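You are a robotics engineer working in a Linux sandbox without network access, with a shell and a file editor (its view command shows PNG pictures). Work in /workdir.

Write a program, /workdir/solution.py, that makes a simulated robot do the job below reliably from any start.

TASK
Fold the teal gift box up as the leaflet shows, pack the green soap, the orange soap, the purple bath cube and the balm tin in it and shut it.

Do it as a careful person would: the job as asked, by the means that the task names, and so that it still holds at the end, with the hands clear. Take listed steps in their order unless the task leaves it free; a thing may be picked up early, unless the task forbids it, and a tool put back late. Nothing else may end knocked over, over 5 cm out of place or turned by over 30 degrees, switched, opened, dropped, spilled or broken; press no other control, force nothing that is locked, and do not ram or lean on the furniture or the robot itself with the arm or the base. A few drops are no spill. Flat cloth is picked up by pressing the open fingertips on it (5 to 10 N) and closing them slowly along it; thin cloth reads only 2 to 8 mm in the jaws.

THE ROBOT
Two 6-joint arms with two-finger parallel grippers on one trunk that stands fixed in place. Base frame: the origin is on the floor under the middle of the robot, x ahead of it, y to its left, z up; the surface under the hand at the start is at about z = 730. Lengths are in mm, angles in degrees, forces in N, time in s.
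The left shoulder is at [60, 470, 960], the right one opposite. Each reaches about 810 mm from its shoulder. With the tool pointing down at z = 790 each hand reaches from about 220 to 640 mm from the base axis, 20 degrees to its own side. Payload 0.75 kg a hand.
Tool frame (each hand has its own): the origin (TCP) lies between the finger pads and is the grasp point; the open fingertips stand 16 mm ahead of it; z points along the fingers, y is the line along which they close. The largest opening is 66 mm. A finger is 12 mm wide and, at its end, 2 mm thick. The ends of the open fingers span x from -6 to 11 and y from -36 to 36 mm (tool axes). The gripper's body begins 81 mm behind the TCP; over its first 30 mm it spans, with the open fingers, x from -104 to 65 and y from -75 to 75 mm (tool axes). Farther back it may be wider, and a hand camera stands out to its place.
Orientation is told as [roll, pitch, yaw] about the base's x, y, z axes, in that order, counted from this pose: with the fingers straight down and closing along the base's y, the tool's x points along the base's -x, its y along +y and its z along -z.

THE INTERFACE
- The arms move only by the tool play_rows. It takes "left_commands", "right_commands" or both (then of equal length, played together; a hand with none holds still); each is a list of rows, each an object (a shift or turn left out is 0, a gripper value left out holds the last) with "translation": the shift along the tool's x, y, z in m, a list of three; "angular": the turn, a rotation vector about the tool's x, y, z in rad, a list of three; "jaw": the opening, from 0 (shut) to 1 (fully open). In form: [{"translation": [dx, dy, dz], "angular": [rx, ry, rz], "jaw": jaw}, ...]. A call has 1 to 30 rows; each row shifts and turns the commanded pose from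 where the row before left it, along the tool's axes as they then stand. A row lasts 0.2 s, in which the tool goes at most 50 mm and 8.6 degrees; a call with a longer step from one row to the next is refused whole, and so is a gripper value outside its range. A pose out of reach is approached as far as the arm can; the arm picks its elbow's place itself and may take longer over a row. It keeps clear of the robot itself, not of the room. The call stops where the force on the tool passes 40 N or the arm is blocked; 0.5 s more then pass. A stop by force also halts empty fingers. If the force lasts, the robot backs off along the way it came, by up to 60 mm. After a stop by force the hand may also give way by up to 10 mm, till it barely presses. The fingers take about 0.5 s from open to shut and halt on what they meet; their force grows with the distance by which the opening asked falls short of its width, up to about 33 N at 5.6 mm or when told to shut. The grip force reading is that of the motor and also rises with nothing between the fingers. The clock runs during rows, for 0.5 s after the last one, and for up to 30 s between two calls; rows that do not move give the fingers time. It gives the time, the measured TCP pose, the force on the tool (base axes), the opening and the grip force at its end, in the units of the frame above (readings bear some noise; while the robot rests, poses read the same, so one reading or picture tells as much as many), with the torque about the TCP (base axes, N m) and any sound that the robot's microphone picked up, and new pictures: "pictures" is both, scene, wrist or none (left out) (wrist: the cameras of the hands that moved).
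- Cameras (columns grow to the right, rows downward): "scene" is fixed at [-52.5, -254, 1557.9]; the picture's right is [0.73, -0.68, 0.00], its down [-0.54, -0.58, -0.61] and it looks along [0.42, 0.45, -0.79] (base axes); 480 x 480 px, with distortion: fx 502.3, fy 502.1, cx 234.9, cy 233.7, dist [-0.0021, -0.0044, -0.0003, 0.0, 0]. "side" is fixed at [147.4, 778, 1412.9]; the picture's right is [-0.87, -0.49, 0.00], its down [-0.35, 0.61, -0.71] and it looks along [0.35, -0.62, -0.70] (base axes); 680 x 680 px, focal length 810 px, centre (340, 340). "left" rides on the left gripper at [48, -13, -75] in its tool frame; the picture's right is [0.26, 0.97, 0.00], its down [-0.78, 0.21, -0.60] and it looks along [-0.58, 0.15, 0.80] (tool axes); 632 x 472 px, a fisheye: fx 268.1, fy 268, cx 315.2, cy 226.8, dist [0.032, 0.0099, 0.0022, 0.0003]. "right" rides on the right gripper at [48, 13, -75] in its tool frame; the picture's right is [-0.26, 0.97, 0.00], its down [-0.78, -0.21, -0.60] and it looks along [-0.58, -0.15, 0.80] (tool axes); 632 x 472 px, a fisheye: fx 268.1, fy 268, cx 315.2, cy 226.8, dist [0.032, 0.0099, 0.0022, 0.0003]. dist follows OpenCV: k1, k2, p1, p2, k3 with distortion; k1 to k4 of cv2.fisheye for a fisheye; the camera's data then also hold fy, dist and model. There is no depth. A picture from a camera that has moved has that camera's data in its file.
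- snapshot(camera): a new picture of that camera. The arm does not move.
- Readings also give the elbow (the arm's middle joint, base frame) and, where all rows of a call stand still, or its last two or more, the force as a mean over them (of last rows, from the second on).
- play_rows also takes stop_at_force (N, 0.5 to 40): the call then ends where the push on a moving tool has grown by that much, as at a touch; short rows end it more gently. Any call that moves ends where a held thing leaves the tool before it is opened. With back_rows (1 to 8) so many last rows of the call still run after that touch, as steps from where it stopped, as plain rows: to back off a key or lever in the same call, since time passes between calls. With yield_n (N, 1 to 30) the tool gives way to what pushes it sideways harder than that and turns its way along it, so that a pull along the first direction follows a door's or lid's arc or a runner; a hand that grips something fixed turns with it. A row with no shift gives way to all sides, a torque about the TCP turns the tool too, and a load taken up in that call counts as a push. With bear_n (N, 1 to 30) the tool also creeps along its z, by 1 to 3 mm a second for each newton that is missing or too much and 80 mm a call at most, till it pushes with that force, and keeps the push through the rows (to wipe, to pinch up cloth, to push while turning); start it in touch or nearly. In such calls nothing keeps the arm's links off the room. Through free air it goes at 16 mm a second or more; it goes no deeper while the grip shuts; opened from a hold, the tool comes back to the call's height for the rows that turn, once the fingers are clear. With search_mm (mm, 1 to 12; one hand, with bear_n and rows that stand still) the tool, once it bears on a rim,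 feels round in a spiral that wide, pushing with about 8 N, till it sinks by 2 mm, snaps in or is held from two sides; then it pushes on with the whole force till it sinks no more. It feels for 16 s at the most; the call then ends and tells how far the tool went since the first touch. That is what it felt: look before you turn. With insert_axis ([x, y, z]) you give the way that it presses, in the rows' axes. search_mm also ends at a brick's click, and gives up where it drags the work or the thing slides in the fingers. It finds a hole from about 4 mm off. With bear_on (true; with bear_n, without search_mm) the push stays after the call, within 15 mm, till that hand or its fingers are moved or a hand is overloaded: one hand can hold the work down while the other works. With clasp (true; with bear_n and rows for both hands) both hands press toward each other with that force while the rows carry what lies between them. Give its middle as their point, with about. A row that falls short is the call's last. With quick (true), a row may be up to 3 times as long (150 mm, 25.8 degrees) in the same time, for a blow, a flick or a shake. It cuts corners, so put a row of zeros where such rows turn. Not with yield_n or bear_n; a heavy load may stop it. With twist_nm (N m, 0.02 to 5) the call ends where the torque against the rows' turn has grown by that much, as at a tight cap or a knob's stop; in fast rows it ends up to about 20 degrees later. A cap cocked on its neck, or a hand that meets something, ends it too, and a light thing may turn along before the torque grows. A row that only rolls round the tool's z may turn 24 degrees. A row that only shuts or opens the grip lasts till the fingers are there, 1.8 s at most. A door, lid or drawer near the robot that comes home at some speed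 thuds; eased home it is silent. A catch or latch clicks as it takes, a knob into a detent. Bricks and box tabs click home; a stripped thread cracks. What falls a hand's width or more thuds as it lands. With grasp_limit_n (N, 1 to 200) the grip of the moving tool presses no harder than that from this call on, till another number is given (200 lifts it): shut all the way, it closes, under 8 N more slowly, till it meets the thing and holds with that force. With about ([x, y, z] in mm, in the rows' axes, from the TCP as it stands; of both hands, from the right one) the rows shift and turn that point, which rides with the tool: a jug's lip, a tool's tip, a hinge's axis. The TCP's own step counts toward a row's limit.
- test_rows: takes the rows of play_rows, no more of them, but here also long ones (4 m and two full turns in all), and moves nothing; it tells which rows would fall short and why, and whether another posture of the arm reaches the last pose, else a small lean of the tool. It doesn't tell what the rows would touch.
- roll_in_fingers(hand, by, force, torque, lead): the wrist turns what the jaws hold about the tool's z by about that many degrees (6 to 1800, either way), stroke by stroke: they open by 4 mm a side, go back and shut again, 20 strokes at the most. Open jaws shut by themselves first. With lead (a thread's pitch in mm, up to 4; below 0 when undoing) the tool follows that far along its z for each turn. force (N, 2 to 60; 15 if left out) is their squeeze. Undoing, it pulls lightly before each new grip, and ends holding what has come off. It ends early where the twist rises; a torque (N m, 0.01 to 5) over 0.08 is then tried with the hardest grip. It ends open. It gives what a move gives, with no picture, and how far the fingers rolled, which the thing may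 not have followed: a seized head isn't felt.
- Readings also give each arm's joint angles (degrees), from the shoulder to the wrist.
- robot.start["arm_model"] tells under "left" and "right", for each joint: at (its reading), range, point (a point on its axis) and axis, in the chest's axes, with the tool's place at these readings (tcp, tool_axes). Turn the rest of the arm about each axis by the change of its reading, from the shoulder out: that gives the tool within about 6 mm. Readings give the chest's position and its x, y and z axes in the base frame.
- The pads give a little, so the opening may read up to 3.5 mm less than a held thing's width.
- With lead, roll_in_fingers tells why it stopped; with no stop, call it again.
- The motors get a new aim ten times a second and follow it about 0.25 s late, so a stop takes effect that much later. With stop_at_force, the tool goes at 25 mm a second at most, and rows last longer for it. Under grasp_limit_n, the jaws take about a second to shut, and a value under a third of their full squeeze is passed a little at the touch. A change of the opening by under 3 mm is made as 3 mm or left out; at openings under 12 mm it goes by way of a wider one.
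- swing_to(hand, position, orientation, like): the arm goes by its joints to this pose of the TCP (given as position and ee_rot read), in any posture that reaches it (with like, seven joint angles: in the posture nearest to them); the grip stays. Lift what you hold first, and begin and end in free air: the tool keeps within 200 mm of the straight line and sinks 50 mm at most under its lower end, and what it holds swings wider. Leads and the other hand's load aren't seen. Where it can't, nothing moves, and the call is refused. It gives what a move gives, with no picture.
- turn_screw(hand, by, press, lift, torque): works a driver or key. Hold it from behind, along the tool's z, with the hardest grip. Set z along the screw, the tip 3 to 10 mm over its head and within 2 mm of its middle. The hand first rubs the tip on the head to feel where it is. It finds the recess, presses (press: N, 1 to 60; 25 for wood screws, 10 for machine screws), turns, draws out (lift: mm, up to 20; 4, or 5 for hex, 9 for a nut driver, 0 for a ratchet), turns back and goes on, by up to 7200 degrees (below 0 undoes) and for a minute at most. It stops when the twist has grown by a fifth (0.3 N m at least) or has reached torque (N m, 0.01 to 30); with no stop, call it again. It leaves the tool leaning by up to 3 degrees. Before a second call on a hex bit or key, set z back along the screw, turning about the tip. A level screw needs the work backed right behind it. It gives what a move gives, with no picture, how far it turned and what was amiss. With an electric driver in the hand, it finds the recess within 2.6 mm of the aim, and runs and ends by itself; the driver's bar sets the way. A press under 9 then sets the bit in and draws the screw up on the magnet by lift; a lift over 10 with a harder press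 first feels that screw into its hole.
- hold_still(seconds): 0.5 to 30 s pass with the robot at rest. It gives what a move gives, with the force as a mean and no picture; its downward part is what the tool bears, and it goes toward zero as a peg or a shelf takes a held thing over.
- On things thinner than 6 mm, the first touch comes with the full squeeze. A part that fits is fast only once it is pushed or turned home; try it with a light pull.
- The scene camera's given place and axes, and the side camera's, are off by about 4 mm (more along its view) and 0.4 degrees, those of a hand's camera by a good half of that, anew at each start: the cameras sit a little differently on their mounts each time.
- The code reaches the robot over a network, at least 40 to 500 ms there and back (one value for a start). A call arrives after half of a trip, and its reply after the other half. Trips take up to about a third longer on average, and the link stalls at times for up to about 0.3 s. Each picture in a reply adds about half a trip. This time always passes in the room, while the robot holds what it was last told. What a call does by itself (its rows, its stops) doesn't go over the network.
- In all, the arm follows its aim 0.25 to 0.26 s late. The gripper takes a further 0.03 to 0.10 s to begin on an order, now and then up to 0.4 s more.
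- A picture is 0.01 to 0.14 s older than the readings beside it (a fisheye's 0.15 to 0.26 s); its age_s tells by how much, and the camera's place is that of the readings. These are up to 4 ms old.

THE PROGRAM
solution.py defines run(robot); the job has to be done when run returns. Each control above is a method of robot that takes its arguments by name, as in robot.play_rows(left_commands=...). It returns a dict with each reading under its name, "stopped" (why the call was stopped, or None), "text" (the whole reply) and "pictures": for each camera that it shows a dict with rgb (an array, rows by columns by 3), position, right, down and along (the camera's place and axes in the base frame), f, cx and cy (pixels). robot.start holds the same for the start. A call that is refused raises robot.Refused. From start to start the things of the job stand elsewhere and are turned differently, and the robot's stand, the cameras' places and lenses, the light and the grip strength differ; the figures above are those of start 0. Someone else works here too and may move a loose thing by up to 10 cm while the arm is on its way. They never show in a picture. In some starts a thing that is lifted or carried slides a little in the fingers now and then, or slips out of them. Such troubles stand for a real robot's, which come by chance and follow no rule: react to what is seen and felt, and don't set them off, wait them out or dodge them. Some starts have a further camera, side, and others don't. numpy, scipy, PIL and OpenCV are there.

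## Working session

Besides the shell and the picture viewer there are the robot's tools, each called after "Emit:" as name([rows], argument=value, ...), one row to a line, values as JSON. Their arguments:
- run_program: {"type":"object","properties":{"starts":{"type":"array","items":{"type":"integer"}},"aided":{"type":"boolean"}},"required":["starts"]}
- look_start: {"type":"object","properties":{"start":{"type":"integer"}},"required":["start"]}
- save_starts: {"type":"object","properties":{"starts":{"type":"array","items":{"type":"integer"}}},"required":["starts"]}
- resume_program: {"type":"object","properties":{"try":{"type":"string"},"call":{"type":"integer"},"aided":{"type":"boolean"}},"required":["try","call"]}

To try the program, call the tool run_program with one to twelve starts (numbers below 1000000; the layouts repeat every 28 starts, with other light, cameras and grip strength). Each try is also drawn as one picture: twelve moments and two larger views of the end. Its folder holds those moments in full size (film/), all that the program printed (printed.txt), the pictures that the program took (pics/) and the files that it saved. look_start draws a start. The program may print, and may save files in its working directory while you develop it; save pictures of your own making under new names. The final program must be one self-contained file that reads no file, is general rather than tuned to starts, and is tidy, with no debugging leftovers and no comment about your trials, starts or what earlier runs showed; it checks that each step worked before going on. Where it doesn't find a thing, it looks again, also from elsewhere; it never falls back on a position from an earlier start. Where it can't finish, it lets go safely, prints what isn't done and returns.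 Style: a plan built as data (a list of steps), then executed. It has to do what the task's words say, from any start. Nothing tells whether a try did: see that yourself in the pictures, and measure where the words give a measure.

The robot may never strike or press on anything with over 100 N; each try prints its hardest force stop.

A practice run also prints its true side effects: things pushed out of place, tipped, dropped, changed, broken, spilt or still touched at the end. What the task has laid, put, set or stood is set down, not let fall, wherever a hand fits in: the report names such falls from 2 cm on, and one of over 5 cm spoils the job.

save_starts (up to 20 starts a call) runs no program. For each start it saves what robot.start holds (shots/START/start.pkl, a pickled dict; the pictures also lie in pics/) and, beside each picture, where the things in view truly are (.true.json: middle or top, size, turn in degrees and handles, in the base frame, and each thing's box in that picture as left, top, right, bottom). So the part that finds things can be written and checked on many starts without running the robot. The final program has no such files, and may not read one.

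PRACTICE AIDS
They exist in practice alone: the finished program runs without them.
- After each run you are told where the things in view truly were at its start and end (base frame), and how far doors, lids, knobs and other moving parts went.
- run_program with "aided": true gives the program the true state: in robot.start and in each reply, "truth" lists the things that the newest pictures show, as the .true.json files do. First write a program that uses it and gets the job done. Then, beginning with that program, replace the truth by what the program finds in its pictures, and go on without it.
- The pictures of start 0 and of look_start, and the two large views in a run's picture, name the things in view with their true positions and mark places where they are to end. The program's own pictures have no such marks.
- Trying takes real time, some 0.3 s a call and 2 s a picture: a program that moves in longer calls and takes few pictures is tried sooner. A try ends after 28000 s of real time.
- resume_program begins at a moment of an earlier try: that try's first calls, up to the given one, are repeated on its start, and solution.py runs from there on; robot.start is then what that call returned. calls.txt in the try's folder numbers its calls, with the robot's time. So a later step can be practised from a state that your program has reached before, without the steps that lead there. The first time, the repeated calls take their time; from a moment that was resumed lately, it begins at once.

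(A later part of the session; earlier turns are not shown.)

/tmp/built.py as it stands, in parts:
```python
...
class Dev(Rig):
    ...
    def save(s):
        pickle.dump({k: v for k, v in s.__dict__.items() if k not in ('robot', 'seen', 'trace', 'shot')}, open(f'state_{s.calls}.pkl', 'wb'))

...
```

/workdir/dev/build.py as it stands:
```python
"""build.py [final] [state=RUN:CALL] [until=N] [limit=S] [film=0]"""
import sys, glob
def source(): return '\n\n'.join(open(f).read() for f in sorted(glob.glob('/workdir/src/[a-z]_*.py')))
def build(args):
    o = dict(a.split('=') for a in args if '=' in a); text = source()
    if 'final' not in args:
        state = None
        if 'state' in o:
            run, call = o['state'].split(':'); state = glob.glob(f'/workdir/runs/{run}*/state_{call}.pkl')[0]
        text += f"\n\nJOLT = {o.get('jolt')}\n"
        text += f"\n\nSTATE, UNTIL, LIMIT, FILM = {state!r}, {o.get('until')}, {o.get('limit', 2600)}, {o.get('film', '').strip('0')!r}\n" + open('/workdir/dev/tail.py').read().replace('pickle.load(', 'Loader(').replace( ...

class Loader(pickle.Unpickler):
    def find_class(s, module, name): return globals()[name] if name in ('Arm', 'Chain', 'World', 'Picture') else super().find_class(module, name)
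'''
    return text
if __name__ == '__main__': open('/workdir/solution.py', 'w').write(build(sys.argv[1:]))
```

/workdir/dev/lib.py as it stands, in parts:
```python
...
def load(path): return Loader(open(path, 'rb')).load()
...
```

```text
truly, parts that move: teal gift box right side turns from 90 (shut) to 0 (open) degrees: -0 at the start, -0 to 145.8 on the way, 89.6 at the end; teal gift box back wall turns from 90 (shut) to 0 (open) degrees: -0 at the start, -2.7 to 90.5 on the way, 87.8 at the end; teal gift box right back ear turns from 90 (shut) to 0 (open) degrees: 0 at the start, -10.6 to 146.7 on the way, 89.5 at the end; teal gift box front wall turns from 90 (shut) to 0 (open) degrees: -0 at the start, -1.6 to 90.5 on the way, 89.5 at the end; teal gift box right front ear turns from 90 (shut) to 0 (open) degrees: -0 at the start, -10.3 to 146 on the way, 89.6 at the end; teal gift box wall top turns from 90 (shut) to 0 (open) degrees: -0 at the start, -2.1 to 92.4 on the way, 90.9 at the end; teal gift box lid turns from 90 (shut) to 0 (open) degrees: -0 at the start, -8.4 to 93.5 on the way, 93.5 at the end; teal gift box right lid wing turns from 90 (shut) to 0 (open) degrees: 0 at the start, 0 to 156.5 on the way, 90.2 at the end
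pack the purple bath cube: the right arm was stopped
The box is folded, packed and shut.

start 63: the program ran to its end; ended at 1467 s after 717 calls; force stops 0; side effects: none; picture: runs/067_start63/film.png
truly, at the start (base frame, mm): teal gift box middle [418.0, 128.0, 731.0], turned -15.0 degrees; green soap middle [402.0, -349.0, 747.0], turned 126.0 degrees; teal gift box inside top [419.0, 130.0, 732.0], turned -15.0 degrees; orange soap middle [428.0, -232.0, 747.0], turned 119.0 degrees; purple bath cube middle [357.0, -276.0, 747.0], turned 128.0 degrees; balm tin middle [473.0, -305.0, 747.0], turned 122.0 degrees; bamboo soap board middle [415.0, -291.0, 734.0], turned 122.0 degrees; teal gift box left front ear middle [283.0, 74.0, 731.0], turned to -0.0 degrees (shut 90.0, open 0.0); teal gift box inner wall middle [382.0, -12.0, 731.0], turned to 0.0 degrees (shut 90.0, open 0.0); teal gift box wall top middle [389.0, 16.0, 731.0], turned to 0.0 degrees (shut 90.0, open 0.0); teal gift box front wall middle [396.0, 44.0, 731.0], turned to -0.0 degrees (shut 90.0, open 0.0); teal gift box left side middle [304.0, 158.0, 731.0], turned to -0.0 degrees (shut 90.0, open 0.0); teal gift box right front ear middle [510.0, 15.0, 731.0], turned to -0.0 degrees (shut 90.0, open 0.0); teal gift box left back ear middle [326.0, 241.0, 731.0], turned to 0.0 degrees (shut 90.0, open 0.0); teal gift box back wall middle [440.0, 212.0, 731.0], turned to -0.0 degrees (shut 90.0, open 0.0); teal gift box right side middle [533.0, 99.0, 731.0], turned to -0.0 degrees (shut 90.0, open 0.0)
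truly, at the end (base frame, mm): teal gift box middle [340.0, 182.0, 731.0], turned -1.0 degrees; green soap middle [309.0, 162.0, 741.0], turned -91.0 degrees; teal gift box inside top [340.0, 183.0, 732.0], turned -1.0 degrees; orange soap middle [370.0, 162.0, 741.0], turned -90.0 degrees; purple bath cube middle [310.0, 219.0, 741.0], turned 0.0 degrees; balm tin middle [374.0, 219.0, 741.0], turned 30.0 degrees; teal gift box left lid wing middle [253.0, 186.0, 764.0], turned to 89.2 degrees (shut 90.0, open 0.0); teal gift box lid middle [340.0, 188.0, 784.0], turned to 93.4 degrees (shut 90.0, open 0.0); teal gift box left side middle [249.0, 184.0, 758.0], turned to 90.1 degrees (shut 90.0, open 0.0); teal gift box wall top middle [339.0, 125.0, 785.0], turned to 95.2 degrees (shut 90.0, open 0.0); teal gift box left back ear middle [279.0, 241.0, 758.0], turned to 89.5 degrees (shut 90.0, open 0.0); teal gift box lid flap middle [339.0, 131.0, 760.0], turned to 86.5 degrees (shut 90.0, open 0.0); teal gift box inner wall middle [339.0, 128.0, 758.0], turned to 84.1 degrees (shut 90.0, open 0.0); teal gift box front wall middle [339.0, 122.0, 758.0], turned to 89.5 degrees (shut 90.0, open 0.0); teal gift box back wall middle [341.0, 243.0, 758.0], turned to 87.8 degrees (shut 90.0, open 0.0); teal gift box right back ear middle [403.0, 239.0, 758.0], turned to 89.5 degrees (shut 90.0, open 0.0)
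truly, parts that move: teal gift box left front ear turns from 90 (shut) to 0 (open) degrees: -0 at the start, -8.2 to 151.4 on the way, 89.6 at the end; teal gift box inner wall turns from 90 (shut) to 0 (open) degrees: 0 at the start, 0 to 141.2 on the way, 84.1 at the end; teal gift box wall top turns from 90 (shut) to 0 (open) degrees: 0 at the start, -2.1 to 97.7 on the way, 95.2 at the end; teal gift box front wall turns from 90 (shut) to 0 (open) degrees: -0 at the start, -1.5 to 90.5 on the way, 89.5 at the end; teal gift box left side turns from 90 (shut) to 0 (open) degrees: -0 at the start, -0 to 144.8 on the way, 90.1 at the end; teal gift box right front ear turns from 90 (shut) to 0 (open) degrees: -0 at the start, -11.3 to 146.6 on the way, 89.6 at the end; teal gift box left back ear turns from 90 (shut) to 0 (open) degrees: 0 at the start, -8.5 to 152.2 on the way, 89.5 at the end; teal gift box back wall turns from 90 (shut) to 0 (open) degrees: -0 at the start, -2.6 to 90.5 on the way, 87.8 at the end
The box is folded, packed and shut.

start 64: the program ran to its end; ended at 1412 s after 697 calls; force stops 0; side effects: none; picture: runs/067_start64/film.png
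truly, at the start (base frame, mm): teal gift box middle [330.0, 149.0, 731.0], turned -102.0 degrees; green soap middle [440.0, -185.0, 747.0], turned 167.0 degrees; teal gift box inside top [331.0, 148.0, 732.0], turned -102.0 degrees; orange soap middle [382.0, -80.0, 747.0], turned 160.0 degrees; purple bath cube middle [358.0, -161.0, 747.0], turned 169.0 degrees; balm tin middle [464.0, -105.0, 747.0], turned 163.0 degrees; bamboo soap board middle [411.0, -133.0, 734.0], turned 163.0 degrees; teal gift box back wall middle [415.0, 131.0, 731.0], turned to -0.0 degrees (shut 90.0, open 0.0); teal gift box right side middle [305.0, 33.0, 731.0], turned to -0.0 degrees (shut 90.0, open 0.0); teal gift box front wall middle [245.0, 167.0, 731.0], turned to -0.0 degrees (shut 90.0, open 0.0); teal gift box right back ear middle [390.0, 16.0, 731.0], turned to 0.0 degrees (shut 90.0, open 0.0); teal gift box wall top middle [217.0, 173.0, 731.0], turned to -0.0 degrees (shut 90.0, open 0.0); teal gift box right front ear middle [221.0, 52.0, 731.0], turned to -0.0 degrees (shut 90.0, open 0.0); teal gift box left side middle [355.0, 264.0, 731.0], turned to -0.0 degrees (shut 90.0, open 0.0); teal gift box inner wall middle [188.0, 179.0, 731.0], turned to -0.0 degrees (shut 90.0, open 0.0); teal gift box lid middle [496.0, 113.0, 731.0], turned to -0.0 degrees (shut 90.0, open 0.0)
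truly, at the end (base frame, mm): teal gift box middle [338.0, 187.0, 731.0], turned 1.0 degrees; green soap middle [309.0, 166.0, 741.0], turned 91.0 degrees; teal gift box inside top [338.0, 188.0, 732.0], turned 1.0 degrees; orange soap middle [372.0, 167.0, 741.0], turned -89.0 degrees; purple bath cube middle [308.0, 222.0, 741.0], turned 90.0 degrees; balm tin middle [366.0, 225.0, 741.0], turned -106.0 degrees; teal gift box wall top middle [338.0, 129.0, 785.0], turned to 94.5 degrees (shut 90.0, open 0.0); teal gift box left lid wing middle [250.0, 189.0, 764.0], turned to 89.7 degrees (shut 90.0, open 0.0); teal gift box lid middle [338.0, 192.0, 784.0], turned to 93.5 degrees (shut 90.0, open 0.0); teal gift box left front ear middle [277.0, 129.0, 758.0], turned to 89.6 degrees (shut 90.0, open 0.0); teal gift box left side middle [247.0, 186.0, 758.0], turned to 89.9 degrees (shut 90.0, open 0.0); teal gift box lid flap middle [338.0, 136.0, 759.0], turned to 86.4 degrees (shut 90.0, open 0.0); teal gift box inner wall middle [338.0, 132.0, 758.0], turned to 84.8 degrees (shut 90.0, open 0.0); teal gift box front wall middle [338.0, 127.0, 758.0], turned to 89.5 degrees (shut 90.0, open 0.0); teal gift box left back ear middle [275.0, 244.0, 758.0], turned to 89.5 degrees (shut 90.0, open 0.0); teal gift box back wall middle [337.0, 248.0, 758.0], turned to 87.8 degrees (shut 90.0, open 0.0)
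truly, parts that move: teal gift box back wall turns from 90 (shut) to 0 (open) degrees: -0 at the start, -2.5 to 90.5 on the way, 87.8 at the end; teal gift box right side turns from 90 (shut) to 0 (open) degrees: -0 at the start, -0 to 146.2 on the way, 90 at the end; teal gift box front wall turns from 90 (shut) to 0 (open) degrees: -0 at the start, -2 to 90.5 on the way, 89.5 at the end; teal gift box right back ear turns from 90 (shut) to 0 (open) degrees: 0 at the start, -11.1 to 149.6 on the way, 89.5 at the end; teal gift box wall top turns from 90 (shut) to 0 (open) degrees: -0 at the start, -1.5 to 96.2 on the way, 94.5 at the end; teal gift box right front ear turns from 90 (shut) to 0 (open) degrees: -0 at the start, -10.8 to 146.1 on the way, 89.6 at the end; teal gift box left side turns from 90 (shut) to 0 (open) degrees: -0 at the start, -0 to 145.8 on the way, 89.9 at the end; teal gift box inner wall turns from 90 (shut) to 0 (open) degrees: -0 at the start, -0 to 141.2 on the way, 84.8 at the end
The box is folded, packed and shut.

start 65: the program ran to its end; ended at 1470 s after 743 calls; force stops 0; side effects: none; picture: runs/067_start65/film.png
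truly, at the start (base frame, mm): teal gift box middle [341.0, 120.0, 731.0], turned -109.0 degrees; green soap middle [403.0, -244.0, 747.0], turned 92.0 degrees; teal gift box inside top [342.0, 120.0, 732.0], turned -109.0 degrees; orange soap middle [490.0, -161.0, 747.0], turned 85.0 degrees; purple bath cube middle [406.0, -158.0, 747.0], turned 94.0 degrees; balm tin middle [487.0, -247.0, 747.0], turned 88.0 degrees; teal gift box back wall middle [423.0, 91.0, 731.0], turned to -0.0 degrees (shut 90.0, open 0.0); teal gift box lid middle [501.0, 64.0, 731.0], turned to -0.0 degrees (shut 90.0, open 0.0); teal gift box right back ear middle [383.0, -20.0, 731.0], turned to 0.0 degrees (shut 90.0, open 0.0); teal gift box left back ear middle [461.0, 203.0, 731.0], turned to 0.0 degrees (shut 90.0, open 0.0); teal gift box right side middle [302.0, 8.0, 731.0], turned to -0.0 degrees (shut 90.0, open 0.0); teal gift box left side middle [380.0, 231.0, 731.0], turned to -0.0 degrees (shut 90.0, open 0.0); teal gift box right lid wing middle [469.0, -39.0, 731.0], turned to 0.0 degrees (shut 90.0, open 0.0); teal gift box left lid wing middle [540.0, 164.0, 731.0], turned to 0.0 degrees (shut 90.0, open 0.0); teal gift box front wall middle [259.0, 149.0, 731.0], turned to -0.0 degrees (shut 90.0, open 0.0); teal gift box lid flap middle [576.0, 38.0, 731.0], turned to -0.0 degrees (shut 90.0, open 0.0)
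truly, at the end (base frame, mm): teal gift box middle [340.0, 181.0, 731.0], turned 0.0 degrees; green soap middle [311.0, 168.0, 741.0], turned -89.0 degrees; orange soap middle [372.0, 168.0, 741.0], turned 92.0 degrees; purple bath cube middle [310.0, 217.0, 741.0], turned 1.0 degrees; balm tin middle [371.0, 219.0, 741.0], turned 147.0 degrees; teal gift box right lid wing middle [427.0, 184.0, 764.0], turned to 90.8 degrees (shut 90.0, open 0.0); teal gift box lid middle [340.0, 187.0, 784.0], turned to 93.0 degrees (shut 90.0, open 0.0); teal gift box right side middle [431.0, 181.0, 758.0], turned to 89.9 degrees (shut 90.0, open 0.0); teal gift box wall top middle [340.0, 123.0, 785.0], turned to 92.1 degrees (shut 90.0, open 0.0); teal gift box right back ear middle [402.0, 239.0, 758.0], turned to 89.5 degrees (shut 90.0, open 0.0); teal gift box lid flap middle [340.0, 130.0, 760.0], turned to 86.9 degrees (shut 90.0, open 0.0); teal gift box inner wall middle [340.0, 126.0, 758.0], turned to 87.2 degrees (shut 90.0, open 0.0); teal gift box front wall middle [340.0, 121.0, 758.0], turned to 89.5 degrees (shut 90.0, open 0.0); teal gift box back wall middle [340.0, 242.0, 758.0], turned to 87.8 degrees (shut 90.0, open 0.0); teal gift box left back ear middle [277.0, 238.0, 758.0], turned to 89.5 degrees (shut 90.0, open 0.0); teal gift box left lid wing middle [253.0, 184.0, 764.0], turned to 92.8 degrees (shut 90.0, open 0.0)
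truly, parts that move: teal gift box back wall turns from 90 (shut) to 0 (open) degrees: -0 at the start, -2.6 to 90.5 on the way, 87.8 at the end; teal gift box lid turns from 90 (shut) to 0 (open) degrees: -0 at the start, -6.3 to 93 on the way, 93 at the end; teal gift box right back ear turns from 90 (shut) to 0 (open) degrees: 0 at the start, -10.6 to 151.5 on the way, 89.5 at the end; teal gift box left back ear turns from 90 (shut) to 0 (open) degrees: 0 at the start, -4.2 to 151.9 on the way, 89.5 at the end; teal gift box right side turns from 90 (shut) to 0 (open) degrees: -0 at the start, -0 to 146 on the way, 89.9 at the end; teal gift box left side turns from 90 (shut) to 0 (open) degrees: -0 at the start, -0 to 141.4 on the way, 89.6 at the end; teal gift box right lid wing turns from 90 (shut) to 0 (open) degrees: 0 at the start, 0 to 158 on the way, 90.8 at the end; teal gift box left lid wing turns from 90 (shut) to 0 (open) degrees: 0 at the start, 0 to 158.7 on the way, 92.8 at the end
The box is folded, packed and shut.

start 66: the program ran to its end; ended at 1386 s after 661 calls; force stops 1, the hardest at 40 N; side effects: none; picture: runs/067_start66/film.png
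truly, at the start (base frame, mm): teal gift box middle [433.0, 150.0, 731.0], turned 178.0 degrees; green soap middle [415.0, -200.0, 747.0], turned -35.0 degrees; teal gift box inside top [432.0, 149.0, 732.0], turned 178.0 degrees; orange soap middle [430.0, -320.0, 747.0], turned -42.0 degrees; purple bath cube middle [482.0, -254.0, 747.0], turned -33.0 degrees; balm tin middle [363.0, -266.0, 747.0], turned -39.0 degrees; teal gift box right back ear middle [312.0, 68.0, 731.0], turned to 0.0 degrees (shut 90.0, open 0.0); bamboo soap board middle [422.0, -260.0, 734.0], turned -39.0 degrees; teal gift box back wall middle [430.0, 63.0, 731.0], turned to -0.0 degrees (shut 90.0, open 0.0); teal gift box right lid wing middle [319.0, -19.0, 731.0], turned to 0.0 degrees (shut 90.0, open 0.0); teal gift box right side middle [315.0, 154.0, 731.0], turned to -0.0 degrees (shut 90.0, open 0.0); teal gift box lid middle [427.0, -19.0, 731.0], turned to -0.0 degrees (shut 90.0, open 0.0); teal gift box right front ear middle [318.0, 241.0, 731.0], turned to -0.0 degrees (shut 90.0, open 0.0); teal gift box lid flap middle [424.0, -98.0, 731.0], turned to -0.0 degrees (shut 90.0, open 0.0); teal gift box front wall middle [435.0, 237.0, 731.0], turned to -0.0 degrees (shut 90.0, open 0.0); teal gift box left back ear middle [547.0, 60.0, 731.0], turned to 0.0 degrees (shut 90.0, open 0.0)
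truly, at the end (base frame, mm): teal gift box middle [340.0, 188.0, 731.0], turned 0.0 degrees; green soap middle [309.0, 177.0, 741.0], turned 89.0 degrees; teal gift box inside top [340.0, 190.0, 732.0], turned 0.0 degrees; orange soap middle [372.0, 175.0, 741.0], turned -90.0 degrees; purple bath cube middle [311.0, 223.0, 741.0], turned -92.0 degrees; balm tin middle [370.0, 225.0, 741.0], turned 171.0 degrees; teal gift box wall top middle [340.0, 131.0, 785.0], turned to 94.2 degrees (shut 90.0, open 0.0); teal gift box left lid wing middle [252.0, 191.0, 763.0], turned to 88.1 degrees (shut 90.0, open 0.0); teal gift box left front ear middle [278.0, 131.0, 758.0], turned to 89.6 degrees (shut 90.0, open 0.0); teal gift box lid middle [340.0, 194.0, 784.0], turned to 93.6 degrees (shut 90.0, open 0.0); teal gift box left side middle [249.0, 188.0, 758.0], turned to 89.7 degrees (shut 90.0, open 0.0); teal gift box lid flap middle [340.0, 137.0, 759.0], turned to 86.3 degrees (shut 90.0, open 0.0); teal gift box inner wall middle [340.0, 134.0, 758.0], turned to 85.0 degrees (shut 90.0, open 0.0); teal gift box front wall middle [340.0, 129.0, 758.0], turned to 89.5 degrees (shut 90.0, open 0.0); teal gift box left back ear middle [278.0, 246.0, 758.0], turned to 89.5 degrees (shut 90.0, open 0.0); teal gift box back wall middle [340.0, 249.0, 758.0], turned to 87.8 degrees (shut 90.0, open 0.0)
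truly, parts that move: teal gift box right back ear turns from 90 (shut) to 0 (open) degrees: 0 at the start, -11.3 to 147.8 on the way, 89.5 at the end; teal gift box back wall turns from 90 (shut) to 0 (open) degrees: -0 at the start, -2.4 to 90.5 on the way, 87.8 at the end; teal gift box right lid wing turns from 90 (shut) to 0 (open) degrees: 0 at the start, 0 to 158.7 on the way, 90.9 at the end; teal gift box right side turns from 90 (shut) to 0 (open) degrees: -0 at the start, -0 to 146.2 on the way, 89.8 at the end; teal gift box lid turns from 90 (shut) to 0 (open) degrees: -0 at the start, -10 to 93.6 on the way, 93.6 at the end; teal gift box right front ear turns from 90 (shut) to 0 (open) degrees: -0 at the start, -11.1 to 148.4 on the way, 89.6 at the end; teal gift box lid flap turns from 90 (shut) to 0 (open) degrees: -0 at the start, -0 to 107.3 on the way, 86.3 at the end; teal gift box front wall turns from 90 (shut) to 0 (open) degrees: -0 at the start, -2.1 to 90.5 on the way, 89.5 at the end
roll the front wall over and lock it: the right hand is held off its place
The box is folded, packed and shut.

start 67: the program ran to its end; ended at 1840 s after 829 calls; force stops 0; side effects: none; picture: runs/067_start67/film.png
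truly, at the start (base frame, mm): teal gift box middle [409.0, 167.0, 731.0], turned -56.0 degrees; green soap middle [559.0, -174.0, 747.0], turned -132.0 degrees; teal gift box inside top [410.0, 168.0, 732.0], turned -56.0 degrees; orange soap middle [438.0, -174.0, 747.0], turned -139.0 degrees; purple bath cube middle [497.0, -234.0, 747.0], turned -130.0 degrees; balm tin middle [500.0, -114.0, 747.0], turned -136.0 degrees; teal gift box front wall middle [337.0, 119.0, 731.0], turned to -0.0 degrees (shut 90.0, open 0.0); teal gift box wall top middle [312.0, 102.0, 731.0], turned to -0.0 degrees (shut 90.0, open 0.0); teal gift box inner wall middle [288.0, 86.0, 731.0], turned to -0.0 degrees (shut 90.0, open 0.0); teal gift box right front ear middle [402.0, 21.0, 731.0], turned to -0.0 degrees (shut 90.0, open 0.0); teal gift box right side middle [474.0, 69.0, 731.0], turned to -0.0 degrees (shut 90.0, open 0.0); bamboo soap board middle [499.0, -174.0, 734.0], turned -136.0 degrees; teal gift box left front ear middle [271.0, 217.0, 731.0], turned to -0.0 degrees (shut 90.0, open 0.0); teal gift box left side middle [343.0, 265.0, 731.0], turned to -0.0 degrees (shut 90.0, open 0.0); teal gift box back wall middle [481.0, 215.0, 731.0], turned to -0.0 degrees (shut 90.0, open 0.0); teal gift box right back ear middle [546.0, 117.0, 731.0], turned to 0.0 degrees (shut 90.0, open 0.0)
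truly, at the end (base frame, mm): teal gift box middle [341.0, 185.0, 731.0], turned 1.0 degrees; green soap middle [315.0, 170.0, 741.0], turned -90.0 degrees; teal gift box inside top [341.0, 186.0, 732.0], turned 1.0 degrees; teal gift box wall top middle [342.0, 127.0, 785.0], turned to 94.2 degrees (shut 90.0, open 0.0); teal gift box left lid wing middle [253.0, 186.0, 763.0], turned to 89.8 degrees (shut 90.0, open 0.0); teal gift box left front ear middle [280.0, 126.0, 758.0], turned to 89.6 degrees (shut 90.0, open 0.0); teal gift box lid middle [341.0, 190.0, 783.0], turned to 93.8 degrees (shut 90.0, open 0.0); teal gift box left side middle [250.0, 183.0, 758.0], turned to 89.8 degrees (shut 90.0, open 0.0); teal gift box lid flap middle [342.0, 134.0, 759.0], turned to 86.0 degrees (shut 90.0, open 0.0); teal gift box inner wall middle [342.0, 130.0, 758.0], turned to 85.1 degrees (shut 90.0, open 0.0); teal gift box front wall middle [342.0, 125.0, 758.0], turned to 89.5 degrees (shut 90.0, open 0.0); teal gift box left back ear middle [278.0, 241.0, 758.0], turned to 89.5 degrees (shut 90.0, open 0.0); teal gift box back wall middle [340.0, 245.0, 758.0], turned to 87.9 degrees (shut 90.0, open 0.0); teal gift box right front ear middle [404.0, 129.0, 758.0], turned to 89.6 degrees (shut 90.0, open 0.0); teal gift box right lid wing middle [428.0, 189.0, 763.0], turned to 91.2 degrees (shut 90.0, open 0.0); teal gift box right back ear middle [402.0, 243.0, 758.0], turned to 89.5 degrees (shut 90.0, open 0.0)
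truly, parts that move: teal gift box front wall turns from 90 (shut) to 0 (open) degrees: -0 at the start, -2.5 to 90.5 on the way, 89.5 at the end; teal gift box wall top turns from 90 (shut) to 0 (open) degrees: -0 at the start, -2.6 to 95.7 on the way, 94.2 at the end; teal gift box inner wall turns from 90 (shut) to 0 (open) degrees: -0 at the start, -0 to 138.4 on the way, 85.1 at the end; teal gift box right front ear turns from 90 (shut) to 0 (open) degrees: -0 at the start, -10 to 148.5 on the way, 89.6 at the end; teal gift box right side turns from 90 (shut) to 0 (open) degrees: -0 at the start, -0 to 145.8 on the way, 90.1 at the end; teal gift box left front ear turns from 90 (shut) to 0 (open) degrees: -0 at the start, -7.9 to 151 on the way, 89.6 at the end; teal gift box left side turns from 90 (shut) to 0 (open) degrees: -0 at the start, -0 to 144.7 on the way, 89.8 at the end; teal gift box back wall turns from 90 (shut) to 0 (open) degrees: -0 at the start, -2.6 to 89.6 on the way, 87.9 at the end
stand up the right lid wing: the jaws didn't shut on the card
pack the purple bath cube: the purple bath cube has slipped out
pack the green soap: the green soap has slipped out
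pack the green soap: the green soap has slipped out
The box is folded, packed and shut.

start 68: the program ran to its end; ended at 1566 s after 714 calls; force stops 0; side effects: none; picture: runs/067_start68/film.png
truly, at the start (base frame, mm): teal gift box middle [371.0, 151.0, 731.0], turned -45.0 degrees; green soap middle [442.0, -280.0, 747.0], turned -167.0 degrees; teal gift box inside top [372.0, 152.0, 732.0], turned -45.0 degrees; orange soap middle [344.0, -211.0, 747.0], turned -174.0 degrees; purple bath cube middle [357.0, -294.0, 747.0], turned -165.0 degrees; balm tin middle [429.0, -197.0, 747.0], turned -171.0 degrees; teal gift box inner wall middle [268.0, 49.0, 731.0], turned to 0.0 degrees (shut 90.0, open 0.0); teal gift box wall top middle [289.0, 69.0, 731.0], turned to 0.0 degrees (shut 90.0, open 0.0); teal gift box front wall middle [310.0, 90.0, 731.0], turned to -0.0 degrees (shut 90.0, open 0.0); bamboo soap board middle [393.0, -245.0, 734.0], turned -171.0 degrees; teal gift box left front ear middle [227.0, 174.0, 731.0], turned to -0.0 degrees (shut 90.0, open 0.0); teal gift box right front ear middle [393.0, 6.0, 731.0], turned to -0.0 degrees (shut 90.0, open 0.0); teal gift box left side middle [288.0, 235.0, 731.0], turned to -0.0 degrees (shut 90.0, open 0.0); teal gift box right side middle [454.0, 67.0, 731.0], turned to -0.0 degrees (shut 90.0, open 0.0); teal gift box back wall middle [433.0, 212.0, 731.0], turned to -0.0 degrees (shut 90.0, open 0.0); teal gift box left back ear middle [350.0, 295.0, 731.0], turned to 0.0 degrees (shut 90.0, open 0.0)
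truly, at the end (base frame, mm): teal gift box middle [333.0, 185.0, 731.0], turned 0.0 degrees; green soap middle [302.0, 164.0, 741.0], turned -89.0 degrees; teal gift box inside top [333.0, 186.0, 732.0], turned 0.0 degrees; orange soap middle [363.0, 168.0, 741.0], turned 90.0 degrees; purple bath cube middle [302.0, 221.0, 741.0], turned 90.0 degrees; balm tin middle [364.0, 223.0, 741.0], turned -111.0 degrees; teal gift box wall top middle [333.0, 127.0, 785.0], turned to 90.4 degrees (shut 90.0, open 0.0); teal gift box left lid wing middle [246.0, 187.0, 764.0], turned to 90.5 degrees (shut 90.0, open 0.0); teal gift box lid middle [333.0, 190.0, 784.0], turned to 93.1 degrees (shut 90.0, open 0.0); teal gift box left front ear middle [272.0, 127.0, 758.0], turned to 89.6 degrees (shut 90.0, open 0.0); teal gift box left side middle [242.0, 185.0, 758.0], turned to 89.6 degrees (shut 90.0, open 0.0); teal gift box lid flap middle [333.0, 134.0, 760.0], turned to 86.8 degrees (shut 90.0, open 0.0); teal gift box inner wall middle [333.0, 130.0, 758.0], turned to 88.8 degrees (shut 90.0, open 0.0); teal gift box front wall middle [333.0, 125.0, 758.0], turned to 89.5 degrees (shut 90.0, open 0.0); teal gift box left back ear middle [271.0, 242.0, 758.0], turned to 89.5 degrees (shut 90.0, open 0.0); teal gift box back wall middle [333.0, 246.0, 758.0], turned to 87.8 degrees (shut 90.0, open 0.0)
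truly, parts that move: teal gift box inner wall turns from 90 (shut) to 0 (open) degrees: 0 at the start, 0 to 133.6 on the way, 88.8 at the end; teal gift box wall top turns from 90 (shut) to 0 (open) degrees: 0 at the start, -5.4 to 91.7 on the way, 90.4 at the end; teal gift box front wall turns from 90 (shut) to 0 (open) degrees: -0 at the start, -4.2 to 90.5 on the way, 89.5 at the end; teal gift box left front ear turns from 90 (shut) to 0 (open) degrees: -0 at the start, -9.2 to 149.1 on the way, 89.6 at the end; teal gift box right front ear turns from 90 (shut) to 0 (open) degrees: -0 at the start, -11.5 to 147.3 on the way, 89.6 at the end; teal gift box left side turns from 90 (shut) to 0 (open) degrees: -0 at the start, -0 to 145.3 on the way, 89.6 at the end; teal gift box right side turns from 90 (shut) to 0 (open) degrees: -0 at the start, -0 to 146.4 on the way, 89.6 at the end; teal gift box back wall turns from 90 (shut) to 0 (open) degrees: -0 at the start, -1.4 to 90.5 on the way, 87.8 at the end
roll the front wall over and lock it: the right hand is held off its place
The box is folded, packed and shut.

start 69: the program ran to its end; ended at 1473 s after 688 calls; force stops 0; side effects: none; picture: runs/067_start69/film.png
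truly, at the start (base frame, mm): teal gift box middle [364.0, 239.0, 731.0], turned -70.0 degrees; green soap middle [417.0, -9.0, 747.0], turned -72.0 degrees; teal gift box inside top [365.0, 240.0, 732.0], turned -70.0 degrees; orange soap middle [357.0, -113.0, 747.0], turned -79.0 degrees; purple bath cube middle [438.0, -92.0, 747.0], turned -70.0 degrees; balm tin middle [336.0, -29.0, 747.0], turned -76.0 degrees; bamboo soap board middle [387.0, -61.0, 734.0], turned -76.0 degrees; teal gift box back wall middle [446.0, 269.0, 731.0], turned to -0.0 degrees (shut 90.0, open 0.0); teal gift box right front ear middle [324.0, 99.0, 731.0], turned to -0.0 degrees (shut 90.0, open 0.0); teal gift box left back ear middle [404.0, 380.0, 731.0], turned to 0.0 degrees (shut 90.0, open 0.0); teal gift box lid middle [523.0, 298.0, 731.0], turned to -0.0 degrees (shut 90.0, open 0.0); teal gift box left side middle [323.0, 350.0, 731.0], turned to -0.0 degrees (shut 90.0, open 0.0); teal gift box right back ear middle [486.0, 159.0, 731.0], turned to 0.0 degrees (shut 90.0, open 0.0); teal gift box right side middle [405.0, 129.0, 731.0], turned to -0.0 degrees (shut 90.0, open 0.0); teal gift box front wall middle [283.0, 209.0, 731.0], turned to -0.0 degrees (shut 90.0, open 0.0); teal gift box left lid wing middle [489.0, 400.0, 731.0], turned to 0.0 degrees (shut 90.0, open 0.0)
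truly, at the end (base frame, mm): teal gift box middle [332.0, 184.0, 731.0], turned 2.0 degrees; green soap middle [299.0, 165.0, 741.0], turned 91.0 degrees; teal gift box inside top [332.0, 185.0, 732.0], turned 2.0 degrees; orange soap middle [363.0, 164.0, 741.0], turned 91.0 degrees; teal gift box left lid wing middle [244.0, 185.0, 763.0], turned to 89.7 degrees (shut 90.0, open 0.0); teal gift box wall top middle [333.0, 126.0, 785.0], turned to 92.5 degrees (shut 90.0, open 0.0); teal gift box lid middle [331.0, 190.0, 783.0], turned to 93.8 degrees (shut 90.0, open 0.0); teal gift box left front ear middle [271.0, 125.0, 758.0], turned to 89.6 degrees (shut 90.0, open 0.0); teal gift box left side middle [240.0, 182.0, 758.0], turned to 89.7 degrees (shut 90.0, open 0.0); teal gift box lid flap middle [333.0, 133.0, 759.0], turned to 86.1 degrees (shut 90.0, open 0.0); teal gift box inner wall middle [333.0, 129.0, 758.0], turned to 86.8 degrees (shut 90.0, open 0.0); teal gift box front wall middle [333.0, 124.0, 758.0], turned to 89.5 degrees (shut 90.0, open 0.0); teal gift box left back ear middle [268.0, 240.0, 758.0], turned to 89.5 degrees (shut 90.0, open 0.0); teal gift box back wall middle [330.0, 245.0, 758.0], turned to 87.9 degrees (shut 90.0, open 0.0); teal gift box right side middle [423.0, 186.0, 758.0], turned to 89.9 degrees (shut 90.0, open 0.0); bamboo soap board middle [387.0, -61.0, 734.0], turned -76.0 degrees
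truly, parts that move: teal gift box back wall turns from 90 (shut) to 0 (open) degrees: -0 at the start, -2.7 to 90.5 on the way, 87.9 at the end; teal gift box right front ear turns from 90 (shut) to 0 (open) degrees: -0 at the start, -10.8 to 148.7 on the way, 89.6 at the end; teal gift box left back ear turns from 90 (shut) to 0 (open) degrees: 0 at the start, -7.2 to 150.7 on the way, 89.5 at the end; teal gift box lid turns from 90 (shut) to 0 (open) degrees: -0 at the start, -9.1 to 93.8 on the way, 93.8 at the end; teal gift box left side turns from 90 (shut) to 0 (open) degrees: -0 at the start, -0 to 144.2 on the way, 89.7 at the end; teal gift box right back ear turns from 90 (shut) to 0 (open) degrees: 0 at the start, -11.1 to 151.2 on the way, 89.5 at the end; teal gift box right side turns from 90 (shut) to 0 (open) degrees: -0 at the start, -0 to 146.2 on the way, 89.9 at the end; teal gift box front wall turns from 90 (shut) to 0 (open) degrees: -0 at the start, -1.9 to 90.5 on the way, 89.5 at the end
The box is folded, packed and shut.

start 70: the program ran to its end; ended at 1921 s after 919 calls; force stops 0; side effects: none; picture: runs/067_start70/film.png
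truly, at the start (base frame, mm): teal gift box middle [367.0, 320.0, 731.0], turned -107.0 degrees; green soap middle [360.0, -62.0, 747.0], turned 18.0 degrees; teal gift box inside top [368.0, 320.0, 732.0], turned -107.0 degrees; orange soap middle [463.0, -123.0, 747.0], turned 11.0 degrees; purple bath cube middle [443.0, -41.0, 747.0], turned 20.0 degrees; balm tin middle [380.0, -143.0, 747.0], turned 14.0 degrees; bamboo soap board middle [412.0, -92.0, 734.0], turned 14.0 degrees; teal gift box right side middle [333.0, 207.0, 731.0], turned to -0.0 degrees (shut 90.0, open 0.0); teal gift box right back ear middle [416.0, 183.0, 731.0], turned to 0.0 degrees (shut 90.0, open 0.0); teal gift box right front ear middle [250.0, 232.0, 731.0], turned to -0.0 degrees (shut 90.0, open 0.0); teal gift box back wall middle [450.0, 295.0, 731.0], turned to -0.0 degrees (shut 90.0, open 0.0); teal gift box right lid wing middle [502.0, 168.0, 731.0], turned to 0.0 degrees (shut 90.0, open 0.0); teal gift box front wall middle [284.0, 345.0, 731.0], turned to -0.0 degrees (shut 90.0, open 0.0); teal gift box wall top middle [256.0, 354.0, 731.0], turned to -0.0 degrees (shut 90.0, open 0.0); teal gift box lid middle [530.0, 271.0, 731.0], turned to -0.0 degrees (shut 90.0, open 0.0); teal gift box inner wall middle [228.0, 362.0, 731.0], turned to -0.0 degrees (shut 90.0, open 0.0)
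truly, at the end (base frame, mm): teal gift box middle [333.0, 188.0, 731.0], turned 1.0 degrees; green soap middle [304.0, 167.0, 741.0], turned -89.0 degrees; teal gift box inside top [333.0, 189.0, 732.0], turned 1.0 degrees; orange soap middle [367.0, 172.0, 741.0], turned 91.0 degrees; purple bath cube middle [303.0, 220.0, 741.0], turned -177.0 degrees; balm tin middle [363.0, 226.0, 741.0], turned 73.0 degrees; teal gift box left lid wing middle [245.0, 189.0, 764.0], turned to 90.3 degrees (shut 90.0, open 0.0); teal gift box wall top middle [334.0, 130.0, 785.0], turned to 89.9 degrees (shut 90.0, open 0.0); teal gift box left front ear middle [272.0, 130.0, 758.0], turned to 89.6 degrees (shut 90.0, open 0.0); teal gift box lid middle [333.0, 193.0, 784.0], turned to 92.9 degrees (shut 90.0, open 0.0); teal gift box left side middle [242.0, 187.0, 758.0], turned to 89.5 degrees (shut 90.0, open 0.0); teal gift box lid flap middle [333.0, 137.0, 760.0], turned to 86.9 degrees (shut 90.0, open 0.0); teal gift box inner wall middle [334.0, 133.0, 758.0], turned to 89.3 degrees (shut 90.0, open 0.0); teal gift box front wall middle [334.0, 128.0, 758.0], turned to 89.5 degrees (shut 90.0, open 0.0); teal gift box left back ear middle [270.0, 245.0, 758.0], turned to 89.5 degrees (shut 90.0, open 0.0); teal gift box back wall middle [332.0, 249.0, 758.0], turned to 87.8 degrees (shut 90.0, open 0.0)
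truly, parts that move: teal gift box right side turns from 90 (shut) to 0 (open) degrees: -0 at the start, -0 to 143.7 on the way, 89.5 at the end; teal gift box right back ear turns from 90 (shut) to 0 (open) degrees: 0 at the start, -6.4 to 147 on the way, 89.5 at the end; teal gift box right front ear turns from 90 (shut) to 0 (open) degrees: -0 at the start, -6.4 to 146.9 on the way, 89.6 at the end; teal gift box back wall turns from 90 (shut) to 0 (open) degrees: -0 at the start, -3.4 to 90.5 on the way, 87.8 at the end; teal gift box right lid wing turns from 90 (shut) to 0 (open) degrees: 0 at the start, 0 to 159.9 on the way, 91.6 at the end; teal gift box front wall turns from 90 (shut) to 0 (open) degrees: -0 at the start, -3.6 to 90.5 on the way, 89.5 at the end; teal gift box wall top turns from 90 (shut) to 0 (open) degrees: -0 at the start, -2 to 91.4 on the way, 89.9 at the end; teal gift box lid turns from 90 (shut) to 0 (open) degrees: -0 at the start, -1.5 to 92.9 on the way, 92.9 at the end
stand up the right side: the jaws didn't shut on the card
stand up the left lid wing: the jaws didn't shut on the card
stand up the lid flap: the jaws didn't shut on the card
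pack the green soap: the green soap isn't where it was
The box is folded, packed and shut.

start 72: the program ran to its end; ended at 1979 s after 886 calls; force stops 1, the hardest at 40 N; side effects: none; picture: runs/067_start72/film.png
truly, at the start (base frame, mm): teal gift box middle [381.0, 276.0, 731.0], turned 39.0 degrees; green soap middle [395.0, -92.0, 747.0], turned 70.0 degrees; teal gift box inside top [380.0, 277.0, 732.0], turned 39.0 degrees; orange soap middle [507.0, -47.0, 747.0], turned 63.0 degrees; purple bath cube middle [430.0, -13.0, 747.0], turned 72.0 degrees; balm tin middle [472.0, -126.0, 747.0], turned 66.0 degrees; teal gift box left side middle [290.0, 202.0, 731.0], turned to -0.0 degrees (shut 90.0, open 0.0); teal gift box front wall middle [436.0, 209.0, 731.0], turned to -0.0 degrees (shut 90.0, open 0.0); teal gift box left front ear middle [344.0, 135.0, 731.0], turned to -0.0 degrees (shut 90.0, open 0.0); teal gift box wall top middle [454.0, 186.0, 731.0], turned to 0.0 degrees (shut 90.0, open 0.0); teal gift box inner wall middle [473.0, 164.0, 731.0], turned to 0.0 degrees (shut 90.0, open 0.0); teal gift box back wall middle [326.0, 343.0, 731.0], turned to -0.0 degrees (shut 90.0, open 0.0); teal gift box left back ear middle [236.0, 268.0, 731.0], turned to 0.0 degrees (shut 90.0, open 0.0); teal gift box right side middle [473.0, 351.0, 731.0], turned to -0.0 degrees (shut 90.0, open 0.0); teal gift box right front ear middle [527.0, 283.0, 731.0], turned to -0.0 degrees (shut 90.0, open 0.0); teal gift box right back ear middle [418.0, 417.0, 731.0], turned to 0.0 degrees (shut 90.0, open 0.0)
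truly, at the end (base frame, mm): teal gift box middle [346.0, 180.0, 731.0], turned 0.0 degrees; green soap middle [317.0, 165.0, 741.0], turned -90.0 degrees; teal gift box inside top [346.0, 181.0, 732.0], turned 0.0 degrees; orange soap middle [379.0, 161.0, 741.0], turned 89.0 degrees; purple bath cube middle [314.0, 213.0, 741.0], turned 180.0 degrees; balm tin middle [378.0, 217.0, 741.0], turned 126.0 degrees; teal gift box wall top middle [347.0, 123.0, 785.0], turned to 94.6 degrees (shut 90.0, open 0.0); teal gift box left lid wing middle [260.0, 183.0, 764.0], turned to 93.0 degrees (shut 90.0, open 0.0); teal gift box lid middle [346.0, 186.0, 784.0], turned to 93.4 degrees (shut 90.0, open 0.0); teal gift box left front ear middle [285.0, 123.0, 758.0], turned to 89.6 degrees (shut 90.0, open 0.0); teal gift box left side middle [255.0, 180.0, 758.0], turned to 89.7 degrees (shut 90.0, open 0.0); teal gift box lid flap middle [347.0, 129.0, 760.0], turned to 86.5 degrees (shut 90.0, open 0.0); teal gift box inner wall middle [347.0, 125.0, 758.0], turned to 84.6 degrees (shut 90.0, open 0.0); teal gift box front wall middle [347.0, 120.0, 758.0], turned to 89.5 degrees (shut 90.0, open 0.0); teal gift box left back ear middle [284.0, 237.0, 758.0], turned to 89.5 degrees (shut 90.0, open 0.0); teal gift box back wall middle [346.0, 241.0, 758.0], turned to 87.8 degrees (shut 90.0, open 0.0)
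truly, parts that move: teal gift box left side turns from 90 (shut) to 0 (open) degrees: -0 at the start, -0 to 142.6 on the way, 89.7 at the end; teal gift box front wall turns from 90 (shut) to 0 (open) degrees: -0 at the start, -5.7 to 90.5 on the way, 89.5 at the end; teal gift box left front ear turns from 90 (shut) to 0 (open) degrees: -0 at the start, -5.6 to 146.5 on the way, 89.6 at the end; teal gift box wall top turns from 90 (shut) to 0 (open) degrees: 0 at the start, -1.8 to 96.4 on the way, 94.6 at the end; teal gift box inner wall turns from 90 (shut) to 0 (open) degrees: 0 at the start, 0 to 137.4 on the way, 84.6 at the end; teal gift box back wall turns from 90 (shut) to 0 (open) degrees: -0 at the start, -2.5 to 90.5 on the way, 87.8 at the end; teal gift box left back ear turns from 90 (shut) to 0 (open) degrees: 0 at the start, -5.8 to 151.2 on the way, 89.5 at the end; teal gift box right side turns from 90 (shut) to 0 (open) degrees: -0 at the start, -0 to 145.5 on the way, 89.8 at the end
stand up the right lid wing: a pose is out of the left arm's reach
pack the orange soap: the orange soap isn't where it was
The box is folded, packed and shut.
```

```bash
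cd /workdir && cp solution.py dev/final_067.py && cat > dev/last_looks.py <<'EOF'
"""last_looks.py RUN: the look into the packed box of each start -> /tmp/o.png"""
import sys, glob, json, numpy as np
from PIL import Image, ImageDraw
tiles=[]
for d in sorted(glob.glob(f'/workdir/runs/{sys.argv[1]}_start*'), key=lambda d:int(d.split('start')[-1])):
    fs=sorted(glob.glob(d+'/pics/*_left.json'), key=lambda f:int(f.split('/')[-1].split('_')[0]))
    c=[f for f in fs if (lambda j: abs(j['position'][2]-730-170-91)<9 and j['along'][0]>.5 and 280<j['position'][0]<340 and j['position'][1]<200)(json.load(open(f)))]
    im=Image.open(c[-1][:-4]+'png').crop((200,0,500,230)); ImageDraw.Draw(im).text((4,215),d.split('/')[-1]+' '+c[-1].split('/')[-1],fill='red'); tiles.append(im)
W=Image.new('RGB',(1200,230*((len(tiles)+3)//4)))
for i,t in enumerate(tiles): W.paste(t,(300*(i%4),230*(i//4)))
W.save('/tmp/o.png')
EOF
python3 dev/last_looks.py 067; head -3 runs/067_start62/calls.txt; for s in 62 66 72; do echo == $s; grep -n -i "stop" runs/067_start$s/calls.txt | cut -c1-220; done; ls runs/067_start62
```

```text
1 3.7 s play_rows
2 5.8 s play_rows
3 6.2 s snapshot
== 62
== 66
== 72
calls.txt
film
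film.png
pics
printed.txt
solution.py
```

View /tmp/o.png

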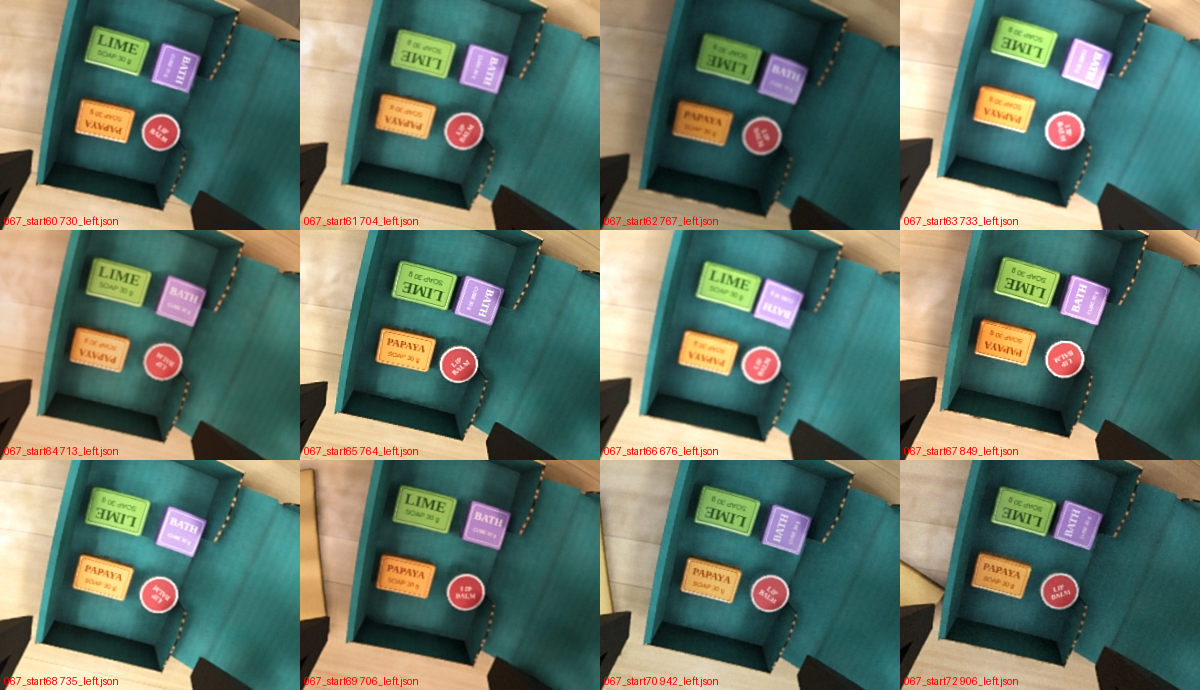

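```bash
cd /workdir && python3 dev/build.py && sed -n '/    def call/,/    def follow/p' src/e_motion.py
```

```text
    def call(self, control, **arguments):
        reply = getattr(self.robot, control)(**arguments)
        self.clicks += str(reply.get("heard")).count("click")
        if control != "snapshot":
            for hand, arm in self.arms.items():
                before = arm.q
                arm.read(reply)
                self.world.arm_moved(hand, norm(arm.q - before))
        return reply

    def play(self, hand, postures, jaw=None, hold=0, push=(0, 0, 0), finger=0.0, **options):
        """Runs through joint postures; tells whether the run came to its end.

        The push is a force that the tips are to exert, at the place finger along their closing line.
        The jaws' opening and the push are given for all postures or for each.
        A run that is stopped while it pushes on purpose, or because card left the jaws, is taken up again.
        """
        arm, pushes = self.arms[hand], np.broadcast_to(push, (len(postures), 3))
        rows = list(zip(postures, jaw if np.ndim(jaw) else [jaw] * len(postures), pushes))
        rows += rows[-1:] * hold
        stops, share = 0, 1.0
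        while rows:
            commands = [arm.row(q, opening, share * force, finger) for q, opening, force in rows[:30]]
            reply = self.call("play_rows", **{hand + "_commands": commands}, **options)
            if any("out of reach" in key for key in reply):
                arm.forget()
                return False
            if not reply["stopped"]:
                rows = rows[30:]
                continue
            stops += 1
            emptied = "left the tool" in reply["stopped"]
            self.recover(hand)
            if stops > 3 or not (emptied or pushes.any()):
                return False
            row = re.search(r"row (\d+)", reply["stopped"])
            rows = rows[max(0, min(int(row[1]), len(rows)) - 2) if row else 0:]
            share *= 1.0 if emptied else 0.6
        return True

    def recover(self, hand):
        """A stop ends all commands, so a hand that was holding the work down takes that up again."""
        for name, arm in self.arms.items():
            aim, push, finger = arm.aim, arm.push, arm.finger
            arm.forget()
            if name != hand and push.any():
                self.call("play_rows", **{name + "_commands": [arm.row(aim, None, push, finger) for _ in range(3)]})

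    def release(self, hand, opening):
        """Opens the jaws where they stand, and makes sure of it."""
        for _ in range(3):
            self.stay(hand, jaw=opening, hold=1, grasp_limit_n=200)
            if self.arms[hand].width > opening - 4:
                return
            self.arms[hand].jaw = None
        raise Failed(f"the {hand} jaws don't open")

    def reach(self, hand, poses, q=None):
        """Joint postures along poses, as far as the arm can take them."""
        found = []
        for pose in poses:
            q, miss = self.world.joints(hand, pose, q)
            bulk = apply(pose, BULK)
            cramped = ((bulk[:, 0] < PLATFORM_EDGE) & (bulk[:, 2] < PLATFORM_TOP)).any()
            if miss > 0.5 or cramped or self.arms[hand].chain.margin(q) < 1.2:
                break
            found.append(q)
        return found

    def postures(self, hand, poses, q=None):
        found = self.reach(hand, poses, q)
        if len(found) < len(poses):
            raise Failed(f"a pose is out of the {hand} arm's reach")
        return found

    def effort(self, hand, poses, spare=0.0):
        """How awkward it is to go to the first of these poses and through the rest; infinite if it can't be done."""
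        arm, found = self.arms[hand], self.reach(hand, poses)
        if len(found) < len(poses) or min(map(arm.chain.margin, found)) < spare:
            return np.inf
        tight = max(0.0, 9 - min(map(arm.chain.margin, found)))
        return np.abs(np.diff(found, axis=0)).sum() + 0.1 * np.abs(found[0] - arm.aim).sum() + 15 * tight

    def easiest(self, hand, options, poses):
        """Of options, each with its own cost, the one whose poses suit the arm best."""
        efforts = {option: cost + self.effort(hand, poses(option)) for option, cost in options.items()}
        if not np.isfinite(min(efforts.values())):
            raise Failed(f"the work is out of the {hand} arm's reach")
        return min(efforts, key=efforts.get)

    def follow(self, hand, poses, **options):
```

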